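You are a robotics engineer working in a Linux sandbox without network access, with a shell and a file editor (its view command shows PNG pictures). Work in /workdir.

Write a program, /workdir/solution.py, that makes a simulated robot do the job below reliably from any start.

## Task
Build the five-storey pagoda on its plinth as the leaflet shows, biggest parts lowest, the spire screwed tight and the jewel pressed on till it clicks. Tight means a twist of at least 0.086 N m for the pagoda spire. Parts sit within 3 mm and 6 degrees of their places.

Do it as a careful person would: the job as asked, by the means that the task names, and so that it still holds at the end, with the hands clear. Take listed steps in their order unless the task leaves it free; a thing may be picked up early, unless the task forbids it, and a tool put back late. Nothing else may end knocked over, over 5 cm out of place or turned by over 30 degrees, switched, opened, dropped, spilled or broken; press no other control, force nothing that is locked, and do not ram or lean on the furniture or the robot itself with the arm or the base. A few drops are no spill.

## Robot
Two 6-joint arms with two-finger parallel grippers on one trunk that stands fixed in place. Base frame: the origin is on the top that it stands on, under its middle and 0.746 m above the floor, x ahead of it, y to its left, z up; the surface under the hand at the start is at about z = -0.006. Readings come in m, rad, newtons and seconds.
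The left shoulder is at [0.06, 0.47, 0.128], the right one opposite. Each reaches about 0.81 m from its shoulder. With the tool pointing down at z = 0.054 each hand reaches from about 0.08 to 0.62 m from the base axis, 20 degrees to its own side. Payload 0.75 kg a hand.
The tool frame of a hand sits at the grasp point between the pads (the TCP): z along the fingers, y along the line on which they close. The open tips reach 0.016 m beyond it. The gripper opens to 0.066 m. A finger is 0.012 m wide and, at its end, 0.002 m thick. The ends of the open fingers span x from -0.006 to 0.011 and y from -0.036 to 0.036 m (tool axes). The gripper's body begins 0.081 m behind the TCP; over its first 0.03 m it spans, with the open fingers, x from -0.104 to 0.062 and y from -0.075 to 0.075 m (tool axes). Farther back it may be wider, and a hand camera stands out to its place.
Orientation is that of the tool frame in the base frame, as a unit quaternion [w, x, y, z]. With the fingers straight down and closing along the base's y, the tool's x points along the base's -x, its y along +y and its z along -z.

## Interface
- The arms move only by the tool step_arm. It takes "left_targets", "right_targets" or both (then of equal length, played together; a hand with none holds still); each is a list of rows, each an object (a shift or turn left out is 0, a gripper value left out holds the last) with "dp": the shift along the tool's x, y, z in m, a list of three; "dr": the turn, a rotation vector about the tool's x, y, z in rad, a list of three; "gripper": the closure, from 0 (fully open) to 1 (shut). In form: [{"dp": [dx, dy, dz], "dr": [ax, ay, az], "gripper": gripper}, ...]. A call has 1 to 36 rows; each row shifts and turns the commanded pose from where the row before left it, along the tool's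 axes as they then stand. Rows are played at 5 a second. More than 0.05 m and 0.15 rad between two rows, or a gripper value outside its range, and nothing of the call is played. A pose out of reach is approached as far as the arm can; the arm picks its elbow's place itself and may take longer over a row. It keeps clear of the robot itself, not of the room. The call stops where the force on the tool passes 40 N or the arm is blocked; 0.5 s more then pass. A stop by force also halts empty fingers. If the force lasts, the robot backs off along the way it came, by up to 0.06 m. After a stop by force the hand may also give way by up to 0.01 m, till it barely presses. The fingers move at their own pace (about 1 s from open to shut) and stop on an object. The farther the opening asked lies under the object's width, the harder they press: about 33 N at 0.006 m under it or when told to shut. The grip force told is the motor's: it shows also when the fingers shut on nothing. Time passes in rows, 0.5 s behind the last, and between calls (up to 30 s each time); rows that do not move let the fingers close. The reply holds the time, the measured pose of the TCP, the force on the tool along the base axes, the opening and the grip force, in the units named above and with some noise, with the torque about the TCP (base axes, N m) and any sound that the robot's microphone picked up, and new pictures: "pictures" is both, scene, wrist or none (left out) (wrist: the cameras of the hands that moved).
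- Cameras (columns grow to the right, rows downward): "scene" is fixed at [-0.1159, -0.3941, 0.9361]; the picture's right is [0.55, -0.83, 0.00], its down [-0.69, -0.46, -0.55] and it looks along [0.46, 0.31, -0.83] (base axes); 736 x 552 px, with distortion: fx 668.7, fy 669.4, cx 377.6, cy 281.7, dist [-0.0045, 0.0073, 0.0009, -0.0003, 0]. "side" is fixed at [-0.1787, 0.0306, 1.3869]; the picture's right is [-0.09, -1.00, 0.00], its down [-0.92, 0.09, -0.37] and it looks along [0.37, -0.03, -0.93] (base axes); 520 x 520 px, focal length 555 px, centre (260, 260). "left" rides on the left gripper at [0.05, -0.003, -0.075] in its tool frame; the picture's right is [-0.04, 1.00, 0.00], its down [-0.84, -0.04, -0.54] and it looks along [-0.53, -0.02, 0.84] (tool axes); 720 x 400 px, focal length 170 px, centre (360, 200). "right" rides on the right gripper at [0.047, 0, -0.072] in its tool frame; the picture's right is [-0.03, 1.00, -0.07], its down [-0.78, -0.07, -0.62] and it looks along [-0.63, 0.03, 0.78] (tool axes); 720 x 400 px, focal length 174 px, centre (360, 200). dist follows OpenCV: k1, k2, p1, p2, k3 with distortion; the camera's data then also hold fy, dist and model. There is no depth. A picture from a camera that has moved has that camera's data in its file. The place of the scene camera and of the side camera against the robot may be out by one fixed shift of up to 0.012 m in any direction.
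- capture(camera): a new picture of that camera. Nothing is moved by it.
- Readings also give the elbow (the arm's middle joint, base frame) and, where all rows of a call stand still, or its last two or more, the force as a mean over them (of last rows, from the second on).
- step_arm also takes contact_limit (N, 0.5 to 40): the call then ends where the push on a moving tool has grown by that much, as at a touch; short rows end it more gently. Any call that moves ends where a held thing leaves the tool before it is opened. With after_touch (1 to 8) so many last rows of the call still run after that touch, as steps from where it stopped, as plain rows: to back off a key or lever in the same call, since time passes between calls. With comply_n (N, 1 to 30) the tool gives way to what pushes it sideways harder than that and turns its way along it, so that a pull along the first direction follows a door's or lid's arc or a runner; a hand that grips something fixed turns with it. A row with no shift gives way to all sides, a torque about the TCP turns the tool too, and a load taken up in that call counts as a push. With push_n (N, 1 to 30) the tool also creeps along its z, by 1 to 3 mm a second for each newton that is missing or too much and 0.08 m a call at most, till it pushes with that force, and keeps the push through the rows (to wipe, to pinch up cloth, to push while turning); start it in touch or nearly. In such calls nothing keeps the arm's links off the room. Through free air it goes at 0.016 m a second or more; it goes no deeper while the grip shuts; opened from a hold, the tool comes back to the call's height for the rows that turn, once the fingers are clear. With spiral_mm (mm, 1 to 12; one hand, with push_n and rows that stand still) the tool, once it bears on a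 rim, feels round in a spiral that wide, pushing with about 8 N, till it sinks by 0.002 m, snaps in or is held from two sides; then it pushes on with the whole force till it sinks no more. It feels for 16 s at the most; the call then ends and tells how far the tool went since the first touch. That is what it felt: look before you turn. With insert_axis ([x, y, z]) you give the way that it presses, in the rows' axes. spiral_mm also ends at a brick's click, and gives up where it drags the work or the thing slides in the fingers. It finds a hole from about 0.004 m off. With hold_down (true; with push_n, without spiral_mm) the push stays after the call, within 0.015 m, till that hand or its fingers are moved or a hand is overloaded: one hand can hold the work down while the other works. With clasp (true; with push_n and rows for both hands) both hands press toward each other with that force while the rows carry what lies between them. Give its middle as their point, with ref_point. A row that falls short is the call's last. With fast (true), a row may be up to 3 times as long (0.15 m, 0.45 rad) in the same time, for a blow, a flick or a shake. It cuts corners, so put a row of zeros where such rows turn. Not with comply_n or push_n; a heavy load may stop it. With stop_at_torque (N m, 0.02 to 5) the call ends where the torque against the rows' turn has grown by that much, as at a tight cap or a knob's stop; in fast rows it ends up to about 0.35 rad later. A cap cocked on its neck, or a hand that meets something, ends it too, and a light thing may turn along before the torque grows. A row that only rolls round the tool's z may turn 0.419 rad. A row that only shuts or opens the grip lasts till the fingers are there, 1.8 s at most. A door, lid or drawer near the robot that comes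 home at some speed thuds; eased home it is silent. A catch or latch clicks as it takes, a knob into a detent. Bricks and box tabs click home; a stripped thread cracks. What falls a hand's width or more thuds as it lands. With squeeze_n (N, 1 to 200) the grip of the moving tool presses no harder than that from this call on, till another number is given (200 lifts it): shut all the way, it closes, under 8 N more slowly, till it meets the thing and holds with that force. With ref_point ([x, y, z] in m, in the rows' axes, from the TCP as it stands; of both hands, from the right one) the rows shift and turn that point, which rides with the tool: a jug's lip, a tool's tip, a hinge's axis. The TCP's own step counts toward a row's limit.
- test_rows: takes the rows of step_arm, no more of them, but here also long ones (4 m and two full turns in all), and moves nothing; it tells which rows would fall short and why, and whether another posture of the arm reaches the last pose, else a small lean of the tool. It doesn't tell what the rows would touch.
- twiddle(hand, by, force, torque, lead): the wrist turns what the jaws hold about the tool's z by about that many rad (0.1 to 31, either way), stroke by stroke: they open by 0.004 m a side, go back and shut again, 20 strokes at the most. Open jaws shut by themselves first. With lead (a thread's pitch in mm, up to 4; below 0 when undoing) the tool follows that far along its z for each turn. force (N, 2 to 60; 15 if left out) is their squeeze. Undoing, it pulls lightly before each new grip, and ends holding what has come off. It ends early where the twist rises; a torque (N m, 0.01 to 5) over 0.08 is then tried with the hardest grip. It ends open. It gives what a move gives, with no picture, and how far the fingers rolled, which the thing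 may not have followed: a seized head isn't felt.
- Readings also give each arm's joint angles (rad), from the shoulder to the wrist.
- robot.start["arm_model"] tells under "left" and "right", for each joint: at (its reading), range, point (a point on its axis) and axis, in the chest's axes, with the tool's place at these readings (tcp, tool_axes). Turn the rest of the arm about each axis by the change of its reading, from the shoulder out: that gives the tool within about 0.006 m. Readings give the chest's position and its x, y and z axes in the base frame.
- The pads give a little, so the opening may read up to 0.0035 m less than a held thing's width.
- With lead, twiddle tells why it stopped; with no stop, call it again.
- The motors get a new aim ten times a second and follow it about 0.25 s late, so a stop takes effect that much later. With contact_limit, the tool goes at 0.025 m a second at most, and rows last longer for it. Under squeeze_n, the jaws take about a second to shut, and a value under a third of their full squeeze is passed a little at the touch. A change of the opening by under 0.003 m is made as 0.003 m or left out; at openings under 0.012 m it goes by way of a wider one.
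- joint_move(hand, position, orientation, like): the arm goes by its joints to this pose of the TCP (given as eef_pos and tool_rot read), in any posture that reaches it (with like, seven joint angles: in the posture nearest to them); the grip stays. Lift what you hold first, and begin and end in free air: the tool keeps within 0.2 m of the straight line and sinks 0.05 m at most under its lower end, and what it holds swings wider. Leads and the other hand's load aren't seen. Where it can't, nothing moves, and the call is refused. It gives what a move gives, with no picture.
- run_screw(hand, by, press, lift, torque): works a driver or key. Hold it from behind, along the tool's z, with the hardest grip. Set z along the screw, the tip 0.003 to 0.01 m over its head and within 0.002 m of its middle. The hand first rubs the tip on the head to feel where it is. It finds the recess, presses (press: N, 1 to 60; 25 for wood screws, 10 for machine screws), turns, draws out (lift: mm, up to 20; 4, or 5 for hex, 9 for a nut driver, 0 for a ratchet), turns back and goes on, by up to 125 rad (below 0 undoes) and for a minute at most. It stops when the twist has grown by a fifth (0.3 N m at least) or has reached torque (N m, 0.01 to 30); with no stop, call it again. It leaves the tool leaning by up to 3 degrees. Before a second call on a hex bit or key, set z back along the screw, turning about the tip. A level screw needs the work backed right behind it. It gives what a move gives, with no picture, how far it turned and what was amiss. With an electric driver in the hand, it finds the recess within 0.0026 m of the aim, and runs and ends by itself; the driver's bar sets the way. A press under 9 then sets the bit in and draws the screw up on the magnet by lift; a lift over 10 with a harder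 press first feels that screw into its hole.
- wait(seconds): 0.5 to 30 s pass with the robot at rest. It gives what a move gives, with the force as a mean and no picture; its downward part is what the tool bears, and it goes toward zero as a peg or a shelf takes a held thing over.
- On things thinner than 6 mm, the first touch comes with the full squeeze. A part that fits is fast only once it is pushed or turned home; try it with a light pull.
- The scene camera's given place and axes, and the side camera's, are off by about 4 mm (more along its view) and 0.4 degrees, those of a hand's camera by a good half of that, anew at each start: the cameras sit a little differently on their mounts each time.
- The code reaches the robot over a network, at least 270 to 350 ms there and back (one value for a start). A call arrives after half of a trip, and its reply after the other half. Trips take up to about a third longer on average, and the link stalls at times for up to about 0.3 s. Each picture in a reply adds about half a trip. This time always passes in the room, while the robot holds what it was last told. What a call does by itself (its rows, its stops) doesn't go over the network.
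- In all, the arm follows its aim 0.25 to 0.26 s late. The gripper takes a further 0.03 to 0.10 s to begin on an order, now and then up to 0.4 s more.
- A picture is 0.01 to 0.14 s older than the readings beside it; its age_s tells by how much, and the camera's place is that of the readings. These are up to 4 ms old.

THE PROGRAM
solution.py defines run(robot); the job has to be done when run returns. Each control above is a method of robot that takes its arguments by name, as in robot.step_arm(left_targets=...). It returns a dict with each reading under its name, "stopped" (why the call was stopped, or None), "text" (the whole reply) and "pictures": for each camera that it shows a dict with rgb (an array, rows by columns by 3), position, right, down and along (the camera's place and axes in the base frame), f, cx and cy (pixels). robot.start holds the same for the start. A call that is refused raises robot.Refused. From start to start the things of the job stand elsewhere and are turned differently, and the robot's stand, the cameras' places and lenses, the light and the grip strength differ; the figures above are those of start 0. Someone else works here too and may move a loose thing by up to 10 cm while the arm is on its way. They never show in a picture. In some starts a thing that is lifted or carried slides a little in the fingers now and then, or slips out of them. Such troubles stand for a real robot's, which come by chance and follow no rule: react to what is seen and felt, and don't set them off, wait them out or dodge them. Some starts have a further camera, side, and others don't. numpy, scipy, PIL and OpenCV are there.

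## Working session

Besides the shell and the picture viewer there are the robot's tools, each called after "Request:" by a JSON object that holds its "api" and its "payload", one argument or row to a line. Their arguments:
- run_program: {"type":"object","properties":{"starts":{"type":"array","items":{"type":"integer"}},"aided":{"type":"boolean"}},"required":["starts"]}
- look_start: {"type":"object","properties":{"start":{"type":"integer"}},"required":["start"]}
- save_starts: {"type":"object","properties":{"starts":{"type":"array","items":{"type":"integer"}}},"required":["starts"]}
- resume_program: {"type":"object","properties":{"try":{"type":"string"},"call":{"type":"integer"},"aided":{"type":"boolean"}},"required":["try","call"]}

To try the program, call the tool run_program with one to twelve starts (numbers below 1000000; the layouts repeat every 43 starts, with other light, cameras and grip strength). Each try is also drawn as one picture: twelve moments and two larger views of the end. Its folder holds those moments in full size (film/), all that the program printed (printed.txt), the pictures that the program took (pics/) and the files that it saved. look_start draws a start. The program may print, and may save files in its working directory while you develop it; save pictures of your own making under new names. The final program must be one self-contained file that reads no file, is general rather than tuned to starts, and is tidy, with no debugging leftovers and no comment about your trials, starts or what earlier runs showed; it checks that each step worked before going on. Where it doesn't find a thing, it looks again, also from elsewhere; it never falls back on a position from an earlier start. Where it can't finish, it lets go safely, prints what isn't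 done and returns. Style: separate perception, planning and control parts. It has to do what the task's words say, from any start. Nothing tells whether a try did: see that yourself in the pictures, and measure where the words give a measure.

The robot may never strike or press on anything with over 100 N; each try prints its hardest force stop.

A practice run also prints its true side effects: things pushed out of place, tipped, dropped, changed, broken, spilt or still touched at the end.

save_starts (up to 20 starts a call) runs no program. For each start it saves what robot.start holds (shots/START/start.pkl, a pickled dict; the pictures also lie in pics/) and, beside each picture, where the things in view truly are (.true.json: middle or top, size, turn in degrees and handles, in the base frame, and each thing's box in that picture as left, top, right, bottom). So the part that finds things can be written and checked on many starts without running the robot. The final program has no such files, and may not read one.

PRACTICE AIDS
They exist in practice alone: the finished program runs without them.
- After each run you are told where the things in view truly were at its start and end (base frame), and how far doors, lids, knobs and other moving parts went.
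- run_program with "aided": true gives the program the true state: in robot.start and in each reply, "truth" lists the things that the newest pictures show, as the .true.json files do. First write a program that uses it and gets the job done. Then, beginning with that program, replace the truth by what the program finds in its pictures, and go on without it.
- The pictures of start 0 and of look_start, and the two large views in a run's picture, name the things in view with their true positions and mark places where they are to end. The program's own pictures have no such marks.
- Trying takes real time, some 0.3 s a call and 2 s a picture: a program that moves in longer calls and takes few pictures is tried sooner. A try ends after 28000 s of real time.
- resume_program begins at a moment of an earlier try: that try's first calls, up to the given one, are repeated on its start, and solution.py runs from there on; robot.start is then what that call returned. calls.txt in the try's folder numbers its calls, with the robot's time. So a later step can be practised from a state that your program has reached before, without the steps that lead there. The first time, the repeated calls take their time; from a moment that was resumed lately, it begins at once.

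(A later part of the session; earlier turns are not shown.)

```bash
cd /workdir && ls -la . src dev && cat build.sh && wc -l src/*.py
```

```text
.:
total 60
drwxr-xr-x 10 agent agent 4096 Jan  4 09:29 .
drwxr-xr-x 22 root  root  4096 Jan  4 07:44 ..
drwxr-xr-x  2 agent agent 4096 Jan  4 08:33 __pycache__
-rwxr-xr-x  1 agent agent  298 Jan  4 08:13 build.sh
drwxr-xr-x  4 agent agent 4096 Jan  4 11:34 dev
drwxr-xr-x  2 agent agent 4096 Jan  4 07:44 pics
drwxr-xr-x 32 agent agent 4096 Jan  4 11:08 runs
drwxr-xr-x 52 agent agent 4096 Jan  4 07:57 shots
-rw-r--r--  1 agent agent 3540 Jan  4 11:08 solution.py
drwxr-xr-x  2 agent agent 4096 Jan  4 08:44 src
drwxr-xr-x  3 agent agent 4096 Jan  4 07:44 start0
-rw-r--r--  1 agent agent 1301 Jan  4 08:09 tools_sheet.py
drwxr-xr-x  2 agent agent 4096 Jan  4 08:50 view

dev:
total 232
drwxr-xr-x  4 agent agent  4096 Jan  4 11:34 .
drwxr-xr-x 10 agent agent  4096 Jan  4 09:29 ..
drwxr-xr-x  2 agent agent  4096 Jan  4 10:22 __pycache__
-rw-r--r--  1 agent agent  3610 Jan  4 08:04 ba0.py
-rw-r--r--  1 agent agent  3777 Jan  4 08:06 ba1.py
-rw-r--r--  1 agent agent  3742 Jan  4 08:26 dims.py
-rw-r--r--  1 agent agent  1899 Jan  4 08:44 du.py
-rw-r--r--  1 agent agent  2539 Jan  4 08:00 ex.py
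-rw-r--r--  1 agent agent  3090 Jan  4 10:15 exp_jewel.py
-rw-r--r--  1 agent agent  3244 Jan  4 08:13 fing.py
-rw-r--r--  1 agent agent  5313 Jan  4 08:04 fit0.py
-rw-r--r--  1 agent agent  7598 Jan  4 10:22 job0.py
-rw-r--r--  1 agent agent  2297 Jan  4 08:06 kin0.py
-rw-r--r--  1 agent agent 60249 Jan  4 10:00 lib.py
-rw-r--r--  1 agent agent 60249 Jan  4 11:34 lib_old.py
-rw-r--r--  1 agent agent   161 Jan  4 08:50 pk.py
-rw-r--r--  1 agent agent  1517 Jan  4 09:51 rig.py
drwxr-xr-x  2 agent agent  4096 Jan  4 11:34 src_old
-rw-r--r--  1 agent agent   716 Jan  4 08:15 t1.py
-rw-r--r--  1 agent agent   399 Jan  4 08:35 t10.py
-rw-r--r--  1 agent agent  2437 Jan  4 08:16 t2.py
-rw-r--r--  1 agent agent   456 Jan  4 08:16 t3.py
-rw-r--r--  1 agent agent   947 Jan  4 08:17 t4.py
-rw-r--r--  1 agent agent   843 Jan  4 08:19 t5.py
-rw-r--r--  1 agent agent  2185 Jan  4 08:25 t6.py
-rw-r--r--  1 agent agent  1912 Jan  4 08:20 t7.py
-rw-r--r--  1 agent agent  2092 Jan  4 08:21 t8.py
-rw-r--r--  1 agent agent   793 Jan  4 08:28 t9.py

src:
total 84
drwxr-xr-x  2 agent agent  4096 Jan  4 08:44 .
drwxr-xr-x 10 agent agent  4096 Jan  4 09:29 ..
-rw-r--r--  1 agent agent  2929 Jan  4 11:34 00_geometry.py
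-rw-r--r--  1 agent agent  7795 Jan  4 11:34 10_shapes.py
-rw-r--r--  1 agent agent  9906 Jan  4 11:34 20_vision.py
-rw-r--r--  1 agent agent  3684 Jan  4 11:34 25_arm.py
-rw-r--r--  1 agent agent 10420 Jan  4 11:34 30_estimate.py
-rw-r--r--  1 agent agent 12730 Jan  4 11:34 35_sight.py
-rw-r--r--  1 agent agent  7254 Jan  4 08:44 40_plan.py
-rw-r--r--  1 agent agent  9967 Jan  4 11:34 50_control.py
#!/bin/bash
# joins src/*.py into lib.py (dev import) ; "final" also writes solution.py
cd /workdir; python3 - "$@" <<'P'
import glob,sys
s='\n\n'.join(open(f).read() for f in sorted(glob.glob('src/*.py')))
open('dev/lib.py','w').write(s)
if 'final' in sys.argv: open('solution.py','w').write(s)
P
  110 src/00_geometry.py
  153 src/10_shapes.py
  172 src/20_vision.py
   68 src/25_arm.py
  221 src/30_estimate.py
  218 src/35_sight.py
  120 src/40_plan.py
  189 src/50_control.py
 1251 total
```

```bash
cd /workdir && cat src/00_geometry.py src/10_shapes.py src/20_vision.py src/25_arm.py
```

```text
"""Builds the five-storey model pagoda with two arms.

Perception fits 3D models of the parts to the hand cameras' pictures and keeps one Kalman filter over
the parts' poses, their common scale and the arms' reading errors. Planning picks grips, regrips and
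paths. Control drives the soft joints, and the job ties the steps together and checks each of them.
Lengths are in metres unless a name or a comment says millimetres.
"""
import functools
import itertools
from collections import namedtuple

import cv2
import numpy as np
from scipy.ndimage import binary_dilation, binary_erosion, gaussian_filter, maximum_filter
from scipy.spatial import ConvexHull
from scipy.spatial.transform import Rotation

# ======================================================================================================
# Geometry
# ======================================================================================================

MM = 0.001
DEG = np.pi / 180
X, Y, Z = np.eye(3)
HANDS = ("left", "right")
norm = np.linalg.norm


def turn(vector):
    return cv2.Rodrigues(np.asarray(vector, float))[0]


def turn_vector(matrix):
    return Rotation.from_matrix(matrix).as_rotvec()


def frame(rotation=None, place=(0, 0, 0)):
    pose = np.eye(4)
    pose[:3, 3] = place
    if rotation is not None:
        pose[:3, :3] = rotation
    return pose


def frame_of_axes(axes, place):
    u, _, vt = np.linalg.svd(np.transpose(axes))
    return frame(u @ vt, place)


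def shift(vector):
    return frame(None, vector)


def spin(vector):
    return frame(turn(vector))


def inverse(pose):
    return frame(pose[:3, :3].T, -pose[:3, :3].T @ pose[:3, 3])


def apply(pose, points):
    return points @ pose[:3, :3].T + pose[:3, 3]


def twist(step):
    """The pose given by a shift and a rotation vector."""
    return frame(turn(step[3:]), step[:3])


def untwist(pose):
    return np.r_[pose[:3, 3], turn_vector(pose[:3, :3])]


def cross(a, b):
    return a[..., [1, 2, 0]] * b[..., [2, 0, 1]] - a[..., [2, 0, 1]] * b[..., [1, 2, 0]]


def adjoint(pose):
    """Takes a small twist from the axes of a pose to those of its parent."""
    matrix = np.zeros((6, 6))
    matrix[:3, :3] = matrix[3:, 3:] = pose[:3, :3]
    matrix[:3, 3:] = cross(pose[:3, 3], pose[:3, :3].T).T
    return matrix


def between(start, end, share):
    step = untwist(inverse(start) @ end)
    return start @ twist(step * share)


def unit(vector):
    return vector / (norm(vector, axis=-1, keepdims=True) + 1e-12)


def heading(vector):
    return np.arctan2(vector[1], vector[0])


def angle(a, b):
    return np.arccos(np.clip(unit(a) @ unit(b), -1, 1))


def wrap(value, period=2 * np.pi):
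    return (value + period / 2) % period - period / 2


def spread(shift_mm, turn_deg):
    """Covariance of a twist from its standard deviations, each one number or three."""
    return np.diag(np.r_[np.ones(3) * shift_mm * MM, np.ones(3) * turn_deg * DEG] ** 2)
# ======================================================================================================
# The kit: shapes at their nominal size, z up, origin in the middle of the foot
# ======================================================================================================

RED, WOOD, STONE, TILE, BRASS, STEEL, HOLE, PAPER, FELT, FINGER, ROBOT, ROOM = range(12)


class Shape:
    """A union of convex pieces, each given as (corners in mm, material)."""

    def __init__(self, pieces, traced=lambda ends, material: True):
        planes, edges, faces, self.firsts, self.corners = [], [], [], [], []
        self.materials = np.array([material for _, material in pieces])
        for corners, material in pieces:
            corners = np.array(corners, float) * MM
            hull = ConvexHull(corners)
            _, first, face = np.unique(hull.equations[:, :3].round(4) + 0.0, axis=0,
                                       return_index=True, return_inverse=True)
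            for i, k in np.argwhere(face[:, None] < face[hull.neighbors]):
                ends = corners[np.delete(hull.simplices[i], k)]
                if traced(ends, material):
                    edges.append([*ends, corners.mean(0)])
                    faces.append([len(planes) + face[i], len(planes) + face[hull.neighbors[i, k]], material])
            self.firsts.append(len(planes))
            self.corners.append(corners)
            planes.extend(hull.equations[first])
        self.planes = np.array(planes)
        self.edges, self.faces = np.reshape(edges, (-1, 3, 3)), np.reshape(faces, (-1, 3)).astype(int)
        self.points = np.vstack(self.corners)
        self.middle = (self.points.min(0) + self.points.max(0)) / 2
        self.radius = norm(self.points - self.middle, axis=1).max()

    def hit(self, origin, rays):
        """Depth and material of each ray's first hit; infinite depth where it misses."""
        slope = rays @ self.planes[:, :3].T + 1e-12
        depth = -(self.planes[:, :3] @ origin + self.planes[:, 3]) / slope
        entry = np.maximum.reduceat(np.where(slope < 0, depth, -np.inf), self.firsts, axis=1)
        leave = np.minimum.reduceat(np.where(slope > 0, depth, np.inf), self.firsts, axis=1)
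        entry = np.where((entry < leave) & (entry > 0), entry, np.inf)
        return entry.min(1), self.materials[entry.argmin(1)]

    def distance(self, points):
        """Roughly how far each point lies outside; negative inside."""
        heights = points @ self.planes[:, :3].T + self.planes[:, 3]
        return np.maximum.reduceat(heights, self.firsts, axis=1).min(1)


def square(*levels):
    """Corners of a square solid from (width, height) levels."""
    return [(x * w / 2, y * w / 2, z) for w, z in levels for x in (-1, 1) for y in (-1, 1)]


def lathe(*levels, sides=16):
    """Corners of a round solid from (diameter, height) levels."""
    angles = np.arange(sides) * 2 * np.pi / sides
    grow = 1 / (1 + np.cos(np.pi / sides))
    return [(grow * d * np.cos(a), grow * d * np.sin(a), z) for d, z in levels for a in angles]


def box(*ranges):
    return list(itertools.product(*ranges))


class Part:
    """One piece of the kit. `seat` is the height at which the next piece sits on it, `hold` the
    (width, lowest, highest) of the stretch that the fingers take, `bulk` a plain body for clearances."""

    def __init__(self, name, kind, shape, bulk, seat, hold):
        self.name, self.kind, self.shape = name, kind, shape
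        self.bulk = Shape([(corners, ROOM) for corners in bulk])
        self.seat = seat * MM
        self.hold_width, self.hold_low, self.hold_high = np.array(hold) * MM
        self.width = 2 * shape.points[:, 0].max()
        self.height = shape.points[:, 2].max()
        self.round = kind in ("spire", "jewel")


def make_plinth():
    steps = [square((120, 0), (120, 10)), square((97.4, 10), (97.4, 19))]
    peg = square((27.2, 19), (27.2, 26.1), (23.4, 28.7))
    shape = Shape([(steps[0], STONE), (steps[1], STONE), (peg, WOOD)])
    return Part("plinth", "plinth", shape, steps + [peg], 19, (27.2, 19, 26))


def make_storey(rank, size):
    width, height, peg_width = 53.5 - 5.57 * rank, 20.1 if rank else 27.8, 24.23 - 3.25 * rank
    top = height + (27.4 if rank < 4 else 17.4)
    body = square((width, 0), (width, height))
    peg = square((peg_width, height), (peg_width, top - 2.6), (peg_width - 3.8, top))
    pieces = [(body, RED), (peg, WOOD)]
    if rank == 4:
        pieces.append((lathe((4.8, top), (4.8, 50.2), sides=8), STEEL))
    return Part(f"{size} storey", "storey", Shape(pieces), [corners for corners, _ in pieces],
                height, (peg_width, height, top - 2.6))


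def make_roof(rank, size):
    eave, collar = 59.6 - 4.625 * rank, (51.9, 46.3, 40.8, 35.3, 26.2)[rank]
    hole = 24.57 - 3.24 * rank
    balcony = square((collar, 11.3), (collar, 18.55))
    pieces = [(balcony, RED), (square((hole, 18.5), (hole, 18.6)), HOLE)]
    marks = (-1, -0.75, -0.4, 0.4, 0.75, 1)
    for side, span in itertools.product(range(4), zip(marks, marks[1:])):
        wedge = [(r, r * u, z) for u in span for r, z in
                 ((eave, 3.7 * abs(u) ** 3), (eave, 2.9 + 3.7 * abs(u) ** 3), (collar / 2, 1), (collar / 2, 10.6))]
        pieces.append((np.array(wedge) @ turn(Z * side * np.pi / 2), TILE))

    def on_rim(ends, material):
        return material != TILE or np.abs(ends[:, :2]).max(1).min() > 0.99 * eave * MM

    skirt = square((2 * eave, 0), (2 * eave, 4), (collar, 11))
    return Part(f"{size} roof", "roof", Shape(pieces, on_rim), [skirt, balcony], 18.55, (collar, 11.65, 18.55))


def make_spire():
    pieces = [lathe((20, 0), (20, 11.3), (12.5, 15.2)), lathe((4.7, 15), (4.7, 67), (3, 68.4), sides=8)]
    for ring in range(9):
        diameter, low = 17.1 - 0.55 * ring, 19.8 + 4.535 * ring
        pieces.append(lathe((diameter, low), (diameter, low + 2.1)))
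    pieces.append(lathe((10.9, 59.9), (10.9, 61.7)))
    bulk = lathe((20, 0), (20, 11), (12, 61.7), (4, 68.4), sides=8)
    return Part("spire", "spire", Shape([(piece, BRASS) for piece in pieces]), [bulk], 61.7, (17, 19, 58))


def make_jewel():
    levels = (10.5, 0), (12.4, 3), (12.7, 7), (12.4, 11), (9.4, 14), (0.8, 18.3)
    return Part("jewel", "jewel", Shape([(lathe(*levels), BRASS)]), [lathe(*levels, sides=8)], 18, (12.7, 3, 11))


SIZES = ("biggest", "big", "medium", "small", "smallest")
PLINTH, SPIRE, JEWEL = make_plinth(), make_spire(), make_jewel()
STOREYS = [make_storey(*entry) for entry in enumerate(SIZES)]
ROOFS = [make_roof(*entry) for entry in enumerate(SIZES)]
PARTS = [PLINTH, *itertools.chain(*zip(STOREYS, ROOFS)), SPIRE, JEWEL]  # in the leaflet's order


@functools.lru_cache(maxsize=8)
def make_fingers(gap):
    """Both fingers in the axes of the tool: the pointed blades and, roughly, the brackets behind them."""
    waist = box((-17.8,), (4.7, 17.2), (-30,)) + box((18.1,), (4.7, 22.45), (-30,))
    blade = box((-0.95, 8.86), (0, 1.66), (16.5,)) + waist
    root = waist + box((-25,), (6.7, 24), (-50,)) + box((21,), (6, 29), (-44,))
    bracket = box((-25, 23), (6, 40), (-85, -43)) + box((27,), (6, 40), (-62, -49))
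    return Shape([((corners + Y * gap / MM / 2) * [1, side, 1], material) for side in (-1, 1)
                  for corners, material in ((blade, FINGER), (root, ROBOT), (bracket, ROBOT))],
                 lambda ends, material: ends[:, 2].max() > 0)


BOARD_HEIGHT = 7.6 * MM
LEAFLET = Shape([(box((0, 193), (-210, 210), (0,)) + box((186, 193), (-210, 210), (265,)), PAPER)])
MAST = Shape([(lathe((85, 0), (85, 70), sides=8), ROBOT),
              (lathe((50, 70), sides=8) + box((-140, -60), (-25, 25), (500,)), ROBOT)])
ARM_FOOT = Shape([(box((-200, 102), (-102, 102), (-6, 0)), ROBOT), (lathe((125, 0), (125, 150), sides=8), ROBOT)])
# ======================================================================================================
# Perception: pictures, colours and the fit of a shape's outline to a picture
# ======================================================================================================

Outline = namedtuple("Outline", "points normals inside outside")
Fit = namedtuple("Fit", "pose information pull quality count")


def soft(value):
    return 1 / (1 + np.exp(-np.clip(value, -20, 20)))


def warmth_of(colours):
    return np.log(colours + 8) @ np.float32([0.5, 0.5, -1])


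def likeness(colours, ground_warmth):
    """How well white-balanced colours suit each material, from 0 to 1, along a new last axis.
    Brass is told by being warmer than the ground behind it."""
    r, g, b = np.moveaxis(np.log(colours + 8), -1, 0)
    tint, warmth = np.abs(r - g) + np.abs(g - b), warmth_of(colours)
    red = soft((r - g - 0.38) * 18) * soft((r - 2 * g + b + 0.05) * 12)
    black = soft((4.4 - np.maximum(r, b)) * 7)
    by_material = {
        RED: red,
        WOOD: soft((warmth - 0.14) * 25) * soft((0.33 - r + g) * 16) * soft((g - 4.1) * 6),
        STONE: soft((0.16 - tint) * 35) * soft((g - 4.2) * 8),
        TILE: soft((0.04 - warmth) * 25) * soft((4.78 - g) * 5),
        BRASS: soft((warmth - ground_warmth - 0.16) * 18) * (1 - red),
        STEEL: soft((0.25 - tint) * 16),
        HOLE: soft((4.6 - r) * 4),
        PAPER: soft((0.16 - tint) * 35) * soft((g - 4.4) * 10),
        FELT: soft((-0.05 - warmth) * 30),
        FINGER: black * soft((0.5 - tint) * 10),
        ROBOT: black,
        ROOM: soft((np.maximum(r, b) - 3.7) * 8),
    }
    return np.stack([by_material[material] for material in range(ROOM + 1)], -1)


class Picture:
    """A pinhole picture. Poses handed to it are in its camera's axes and may hold a scale."""

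    def __init__(self, shot, gains=1.0, table_warmth=0.5):
        self.rgb = shot["rgb"].astype(np.float32) * np.float32(gains)
        self.table_warmth = table_warmth
        self.focal = shot["f"]
        self.centre = np.array([shot["cx"], shot["cy"]]) - 0.5
        self.size = np.array(self.rgb.shape[1::-1])

    def suits(self):
        suits = likeness(self.rgb, self.table_warmth)
        suits[..., BRASS] = np.maximum(suits[..., BRASS], 0.4 * suits[..., WOOD])  # its highlights are pale
        return suits

    def suits_at(self, pixels, materials):
        columns, rows = np.moveaxis(np.clip(pixels + 0.5, 0, self.size - 1).astype(int), -1, 0)
        return self.suits[rows, columns, materials]

    def project(self, points):
        return self.centre + self.focal * points[..., :2] / np.maximum(points[..., 2:], 1e-3)

    def rays(self, pixels):
        pixels = np.atleast_2d(pixels)
        return np.c_[(pixels - self.centre) / self.focal, np.ones(len(pixels))]

    def contains(self, pixels, margin=0):
        return ((pixels > margin) & (pixels < self.size - 1 - margin)).all(-1)

    def colours(self, pixels):
        pixels = pixels.astype(np.float32)
        return cv2.remap(self.rgb, pixels[..., 0], pixels[..., 1], cv2.INTER_LINEAR,
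                         borderMode=cv2.BORDER_REPLICATE)

    def cast(self, things, pixels):
        """Depth and material that each pixel would show of the (shape, pose) things."""
        rays = self.rays(pixels)
        ways = unit(rays)
        depth, material = np.full(len(rays), np.inf), np.full(len(rays), ROOM)
        for shape, pose in things:
            middle = apply(pose, shape.middle)
            near = np.flatnonzero(middle @ middle - (ways @ middle) ** 2 < (1.15 * shape.radius) ** 2)
            if len(near):
                back = np.linalg.inv(pose)
                found, made_of = shape.hit(back[:3, 3], rays[near] @ back[:3, :3].T)
                closer = found < depth[near]
                depth[near[closer]], material[near[closer]] = found[closer], made_of[closer]
        return depth, material

    def outline(self, shape, pose, others, spacing=2.0):
        """Points on the visible borders between the shape's materials and whatever lies behind them."""
        facing = shape.planes[:, :3] @ np.linalg.inv(pose)[:3, 3] + shape.planes[:, 3] > 0
        edges = apply(pose, shape.edges)
        chosen = np.flatnonzero((facing[shape.faces[:, 0]] != facing[shape.faces[:, 1]])
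                                & (edges[:, :2, 2].min(1) > 0.008))
        first, last, inner = np.moveaxis(edges[chosen], 1, 0)
        run = self.project(last) - self.project(first)
        normals = unit(run[:, ::-1] * [1, -1])
        inward = self.project(0.99 * first + 0.01 * inner) - self.project(first)
        normals *= -np.sign((normals * inward).sum(1))[:, None]
        lengths = np.minimum(norm(run, axis=1), 40 * spacing)
        marks = np.arange(spacing / 2, lengths.sum(), spacing)
        edge = np.searchsorted(np.cumsum(lengths), marks)
        share = ((np.cumsum(lengths)[edge] - marks) / lengths[edge])[:, None]
        points = shape.edges[chosen[edge], 0] * share + shape.edges[chosen[edge], 1] * (1 - share)
        placed = apply(pose, points)
        shown = self.contains(self.project(placed), 3)
        points, placed, edge = points[shown], placed[shown], edge[shown]
        normals, inside = normals[edge], shape.faces[chosen[edge], 2]
        probes = self.project(placed) + np.array([-0.1, 0.1, -1.8, 1.8])[:, None, None] * normals
        depth, seen = (found.reshape(4, -1) for found in self.cast([(shape, pose), *others], probes.reshape(-1, 2)))
        clear = ((seen[0] == inside) & (seen[2] == inside) & (seen[1] != inside) & (seen[3] == seen[1])
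                 & (seen[1] != ROBOT) & (depth[1] > placed[:, 2] - 0.002) & (depth[0] > placed[:, 2] - 0.006))
        return Outline(points[clear], normals[clear], inside[clear], seen[1, clear])

    def find_edges(self, pixels, outline, reach):
        """For each outline point: how far along its normal the real edge lies, and how sure that is."""
        steps = np.arange(-np.ceil(reach) - 3, np.ceil(reach) + 3.1, 0.5)
        along = outline.normals[:, None]
        colours = self.colours(pixels[:, None] + steps[:, None] * along)
        behind = colours[:, -3:].mean(1, keepdims=True)
        ground_warmth = np.clip(warmth_of(behind) * (1 - likeness(behind, 0)[..., RED]), 0.05, self.table_warmth)
        suits, rows = likeness(colours, ground_warmth), np.arange(len(pixels))
        inside, outside = suits[rows, :, outline.inside], suits[rows, :, outline.outside]
        k, roots = np.arange(6, len(steps) - 6), np.sqrt(colours)
        score = (np.sqrt(norm(roots[:, k + 2] - roots[:, k - 2], axis=2))
                 * (inside[:, k - 3] + inside[:, k - 5]) / 2
                 * (1 - 0.4 * (inside[:, k + 3] + inside[:, k + 5])) * (0.1 + 0.9 * outside[:, k + 4]))
        best = (score * np.exp(-0.6 * (steps[k] / reach) ** 2)).argmax(1)
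        offsets, window = steps[k[best]], np.arange(-2.5, 2.6, 0.5)
        for _ in range(2):
            colours = self.colours(pixels[:, None] + (offsets[:, None] + window)[..., None] * along)
            before = colours[:, :3].mean(1)
            change = colours[:, -3:].mean(1) - before
            contrast = norm(change, axis=1) + 1e-6
            passed = np.einsum("nkc,nc->nk", colours[:, 2:-2] - before[:, None], change) / contrast[:, None] ** 2
            offsets = offsets + np.clip((0.5 - passed.clip(-0.2, 1.2).mean(1)) * 3.5, -1.5, 1.5)
        return offsets, np.clip(score[rows, best] / 0.6, 0, 1) ** 2 * np.clip((contrast - 6) / 20, 0, 1)

    def fit(self, shape, start, doubt, others=(), scale=1.0, rounds=9):
        """Moves a shape from the pose `start`, whose covariance is `doubt`, onto its edges in the picture.
        The edges' evidence on a twist from the fitted pose comes back as a Gaussian in information form."""
        sized, stiffness = np.diag([scale, scale, scale, 1]), np.linalg.inv(doubt)
        pose, reach, result = start, None, None
        spacing = np.clip(shape.radius * self.focal / norm(apply(start, shape.middle)) / 14, 0.7, 3)
        for _ in range(rounds):
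            outline = self.outline(shape, pose @ sized, others, spacing)
            if len(outline.points) < 12:
                return None
            placed = apply(pose, outline.points * scale)
            lever = np.c_[outline.normals, -(outline.normals * placed[:, :2]).sum(1) / placed[:, 2]]
            lever = (lever * self.focal / placed[:, 2:]) @ pose[:3, :3]
            slopes = np.c_[lever, cross(outline.points * scale, lever)]
            if reach is None:
                reach = np.clip(2.5 * np.sqrt(((slopes @ doubt) * slopes).sum(1).mean()), 2, 12)
            offsets, sure = self.find_edges(self.project(placed), outline, reach)
            weights = sure / (1 + (offsets / (0.3 * reach)) ** 2) * spacing / (0.5 * reach) ** 2
            weights *= np.where(outline.inside == TILE, 0.3, 1)  # eaves are easily taken for their shadows
            slopes = np.c_[slopes, np.ones(len(slopes))]  # blur widens or narrows an outline as a whole
            full, pull = slopes.T @ (slopes * weights[:, None]), slopes.T @ (weights * offsets)
            blur = full[:6, 6] / (full[6, 6] + 1 / 0.15 ** 2)
            information = full[:6, :6] - np.outer(blur, full[6, :6])
            pull = pull[:6] - blur * pull[6]
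            step = np.linalg.solve(information + stiffness, pull + stiffness @ untwist(inverse(pose) @ start))
            pose, moved = pose @ twist(step), slopes[:, :6] @ step
            quality = np.mean((np.abs(offsets - moved) < 1) & (sure > 0.15))
            result = Fit(pose, information, pull - information @ step, quality, len(sure) * spacing)
            if reach <= 2 and np.abs(moved).mean() < 0.15:
                break
            reach = max(2, min(reach, max(0.6 * reach, 3 * np.abs(moved).mean())))
        return result
# ======================================================================================================
# Perception: the arms' geometry and readings
# ======================================================================================================

JOINTS = [0, 1, 3, 4, 5, 6]  # the third of the seven reported angles is no joint on these arms


class Linkage:
    """Forward and inverse kinematics of one arm, as its motors read it. At zero it stands straight up."""

    AXES = np.array([Z, Y, Y, Z, Y, Z])

    def __init__(self, start, hand):
        model = start["arm_model"][hand]
        points = np.array([*np.array(model["point"])[JOINTS], model["tcp"]]) + start["chest position"]
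        self.hand, self.limits = hand, np.array(model["range"])[JOINTS]
        self.signs = np.where(self.AXES[:, 2], np.sign(model["axis"][0][2]), 1)  # the arms count mirror-wise
        self.foot, self.shoulder = points[:2]
        self.links, rotation = np.empty((6, 3)), np.eye(3)
        for i, reading in enumerate(np.array(model["at"])[JOINTS] * self.signs):
            rotation = rotation @ turn(self.AXES[i] * reading)
            self.links[i] = (points[i + 1] - points[i]) @ rotation
        self.links[np.abs(self.links) < 2 * MM] = 0

    def chain(self, joints):
        """The tool's pose, and a point on and the direction of each joint's axis."""
        rotation, place = np.eye(3), self.foot
        pivots, axes = np.empty((6, 3)), np.empty((6, 3))
        for i, vector in enumerate(self.AXES * joints[:, None]):
            pivots[i], axes[i] = place, rotation @ self.AXES[i]
            rotation = rotation @ turn(vector)
            place = place + rotation @ self.links[i]
        return frame(rotation, place), pivots, axes

    def forward(self, joints):
        return self.chain(joints)[0]

    def jacobian(self, joints):
        """The tool's pose, and its twist in its own axes for each joint."""
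        pose, pivots, axes = self.chain(joints)
        back = pose[:3, :3]
        return pose, np.c_[cross(axes, pose[:3, 3] - pivots) @ back, axes @ back].T

    def allows(self, joints, margin):
        return ((joints > self.limits[:, 0] + margin) & (joints < self.limits[:, 1] - margin)).all()

    def solve(self, goal):
        """The joint angles, elbow up and wrist bent forward, that bring the tool to `goal`, or None."""
        upper, lower = norm(self.links[1]), self.links[2:4, 2].sum()
        wrist = goal[:3, 3] - goal[:3, 2] * self.links[4:, 2].sum() - self.shoulder
        cosine = (wrist @ wrist - upper ** 2 - lower ** 2) / (2 * upper * lower)
        if abs(cosine) > 1:
            return None
        bend, crank = np.arccos(cosine), angle(self.links[1], Z)
        lean = angle(wrist, Z) - np.arctan2(lower * np.sin(bend), upper + lower * cosine)
        rest = (turn(Z * heading(wrist)) @ turn(Y * (lean + bend))).T @ goal[:3, :3]
        return np.array([heading(wrist), lean - crank, bend + crank, heading(rest[:, 2]),
                         angle(rest[:, 2], Z), np.arctan2(rest[2, 1], -rest[2, 0])])

    def read(self, reply):
        """Joint angles from a reply, refined by its more finely rounded tool position."""
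        joints = np.array(reply[f"{self.hand}_joint angles"])[JOINTS] * self.signs
        told = frame(Rotation.from_quat(np.roll(reply[f"{self.hand}_tool_rot"], -1)).as_matrix(),
                     reply[f"{self.hand}_eef_pos"])
        pose, slopes = self.jacobian(joints)
        trust = np.array([3.0] * 3 + [0.4] * 3)
        slopes, miss = slopes * trust[:, None], untwist(inverse(pose) @ told) * trust
        return joints + np.linalg.solve(slopes.T @ slopes + np.eye(6), slopes.T @ miss)
```

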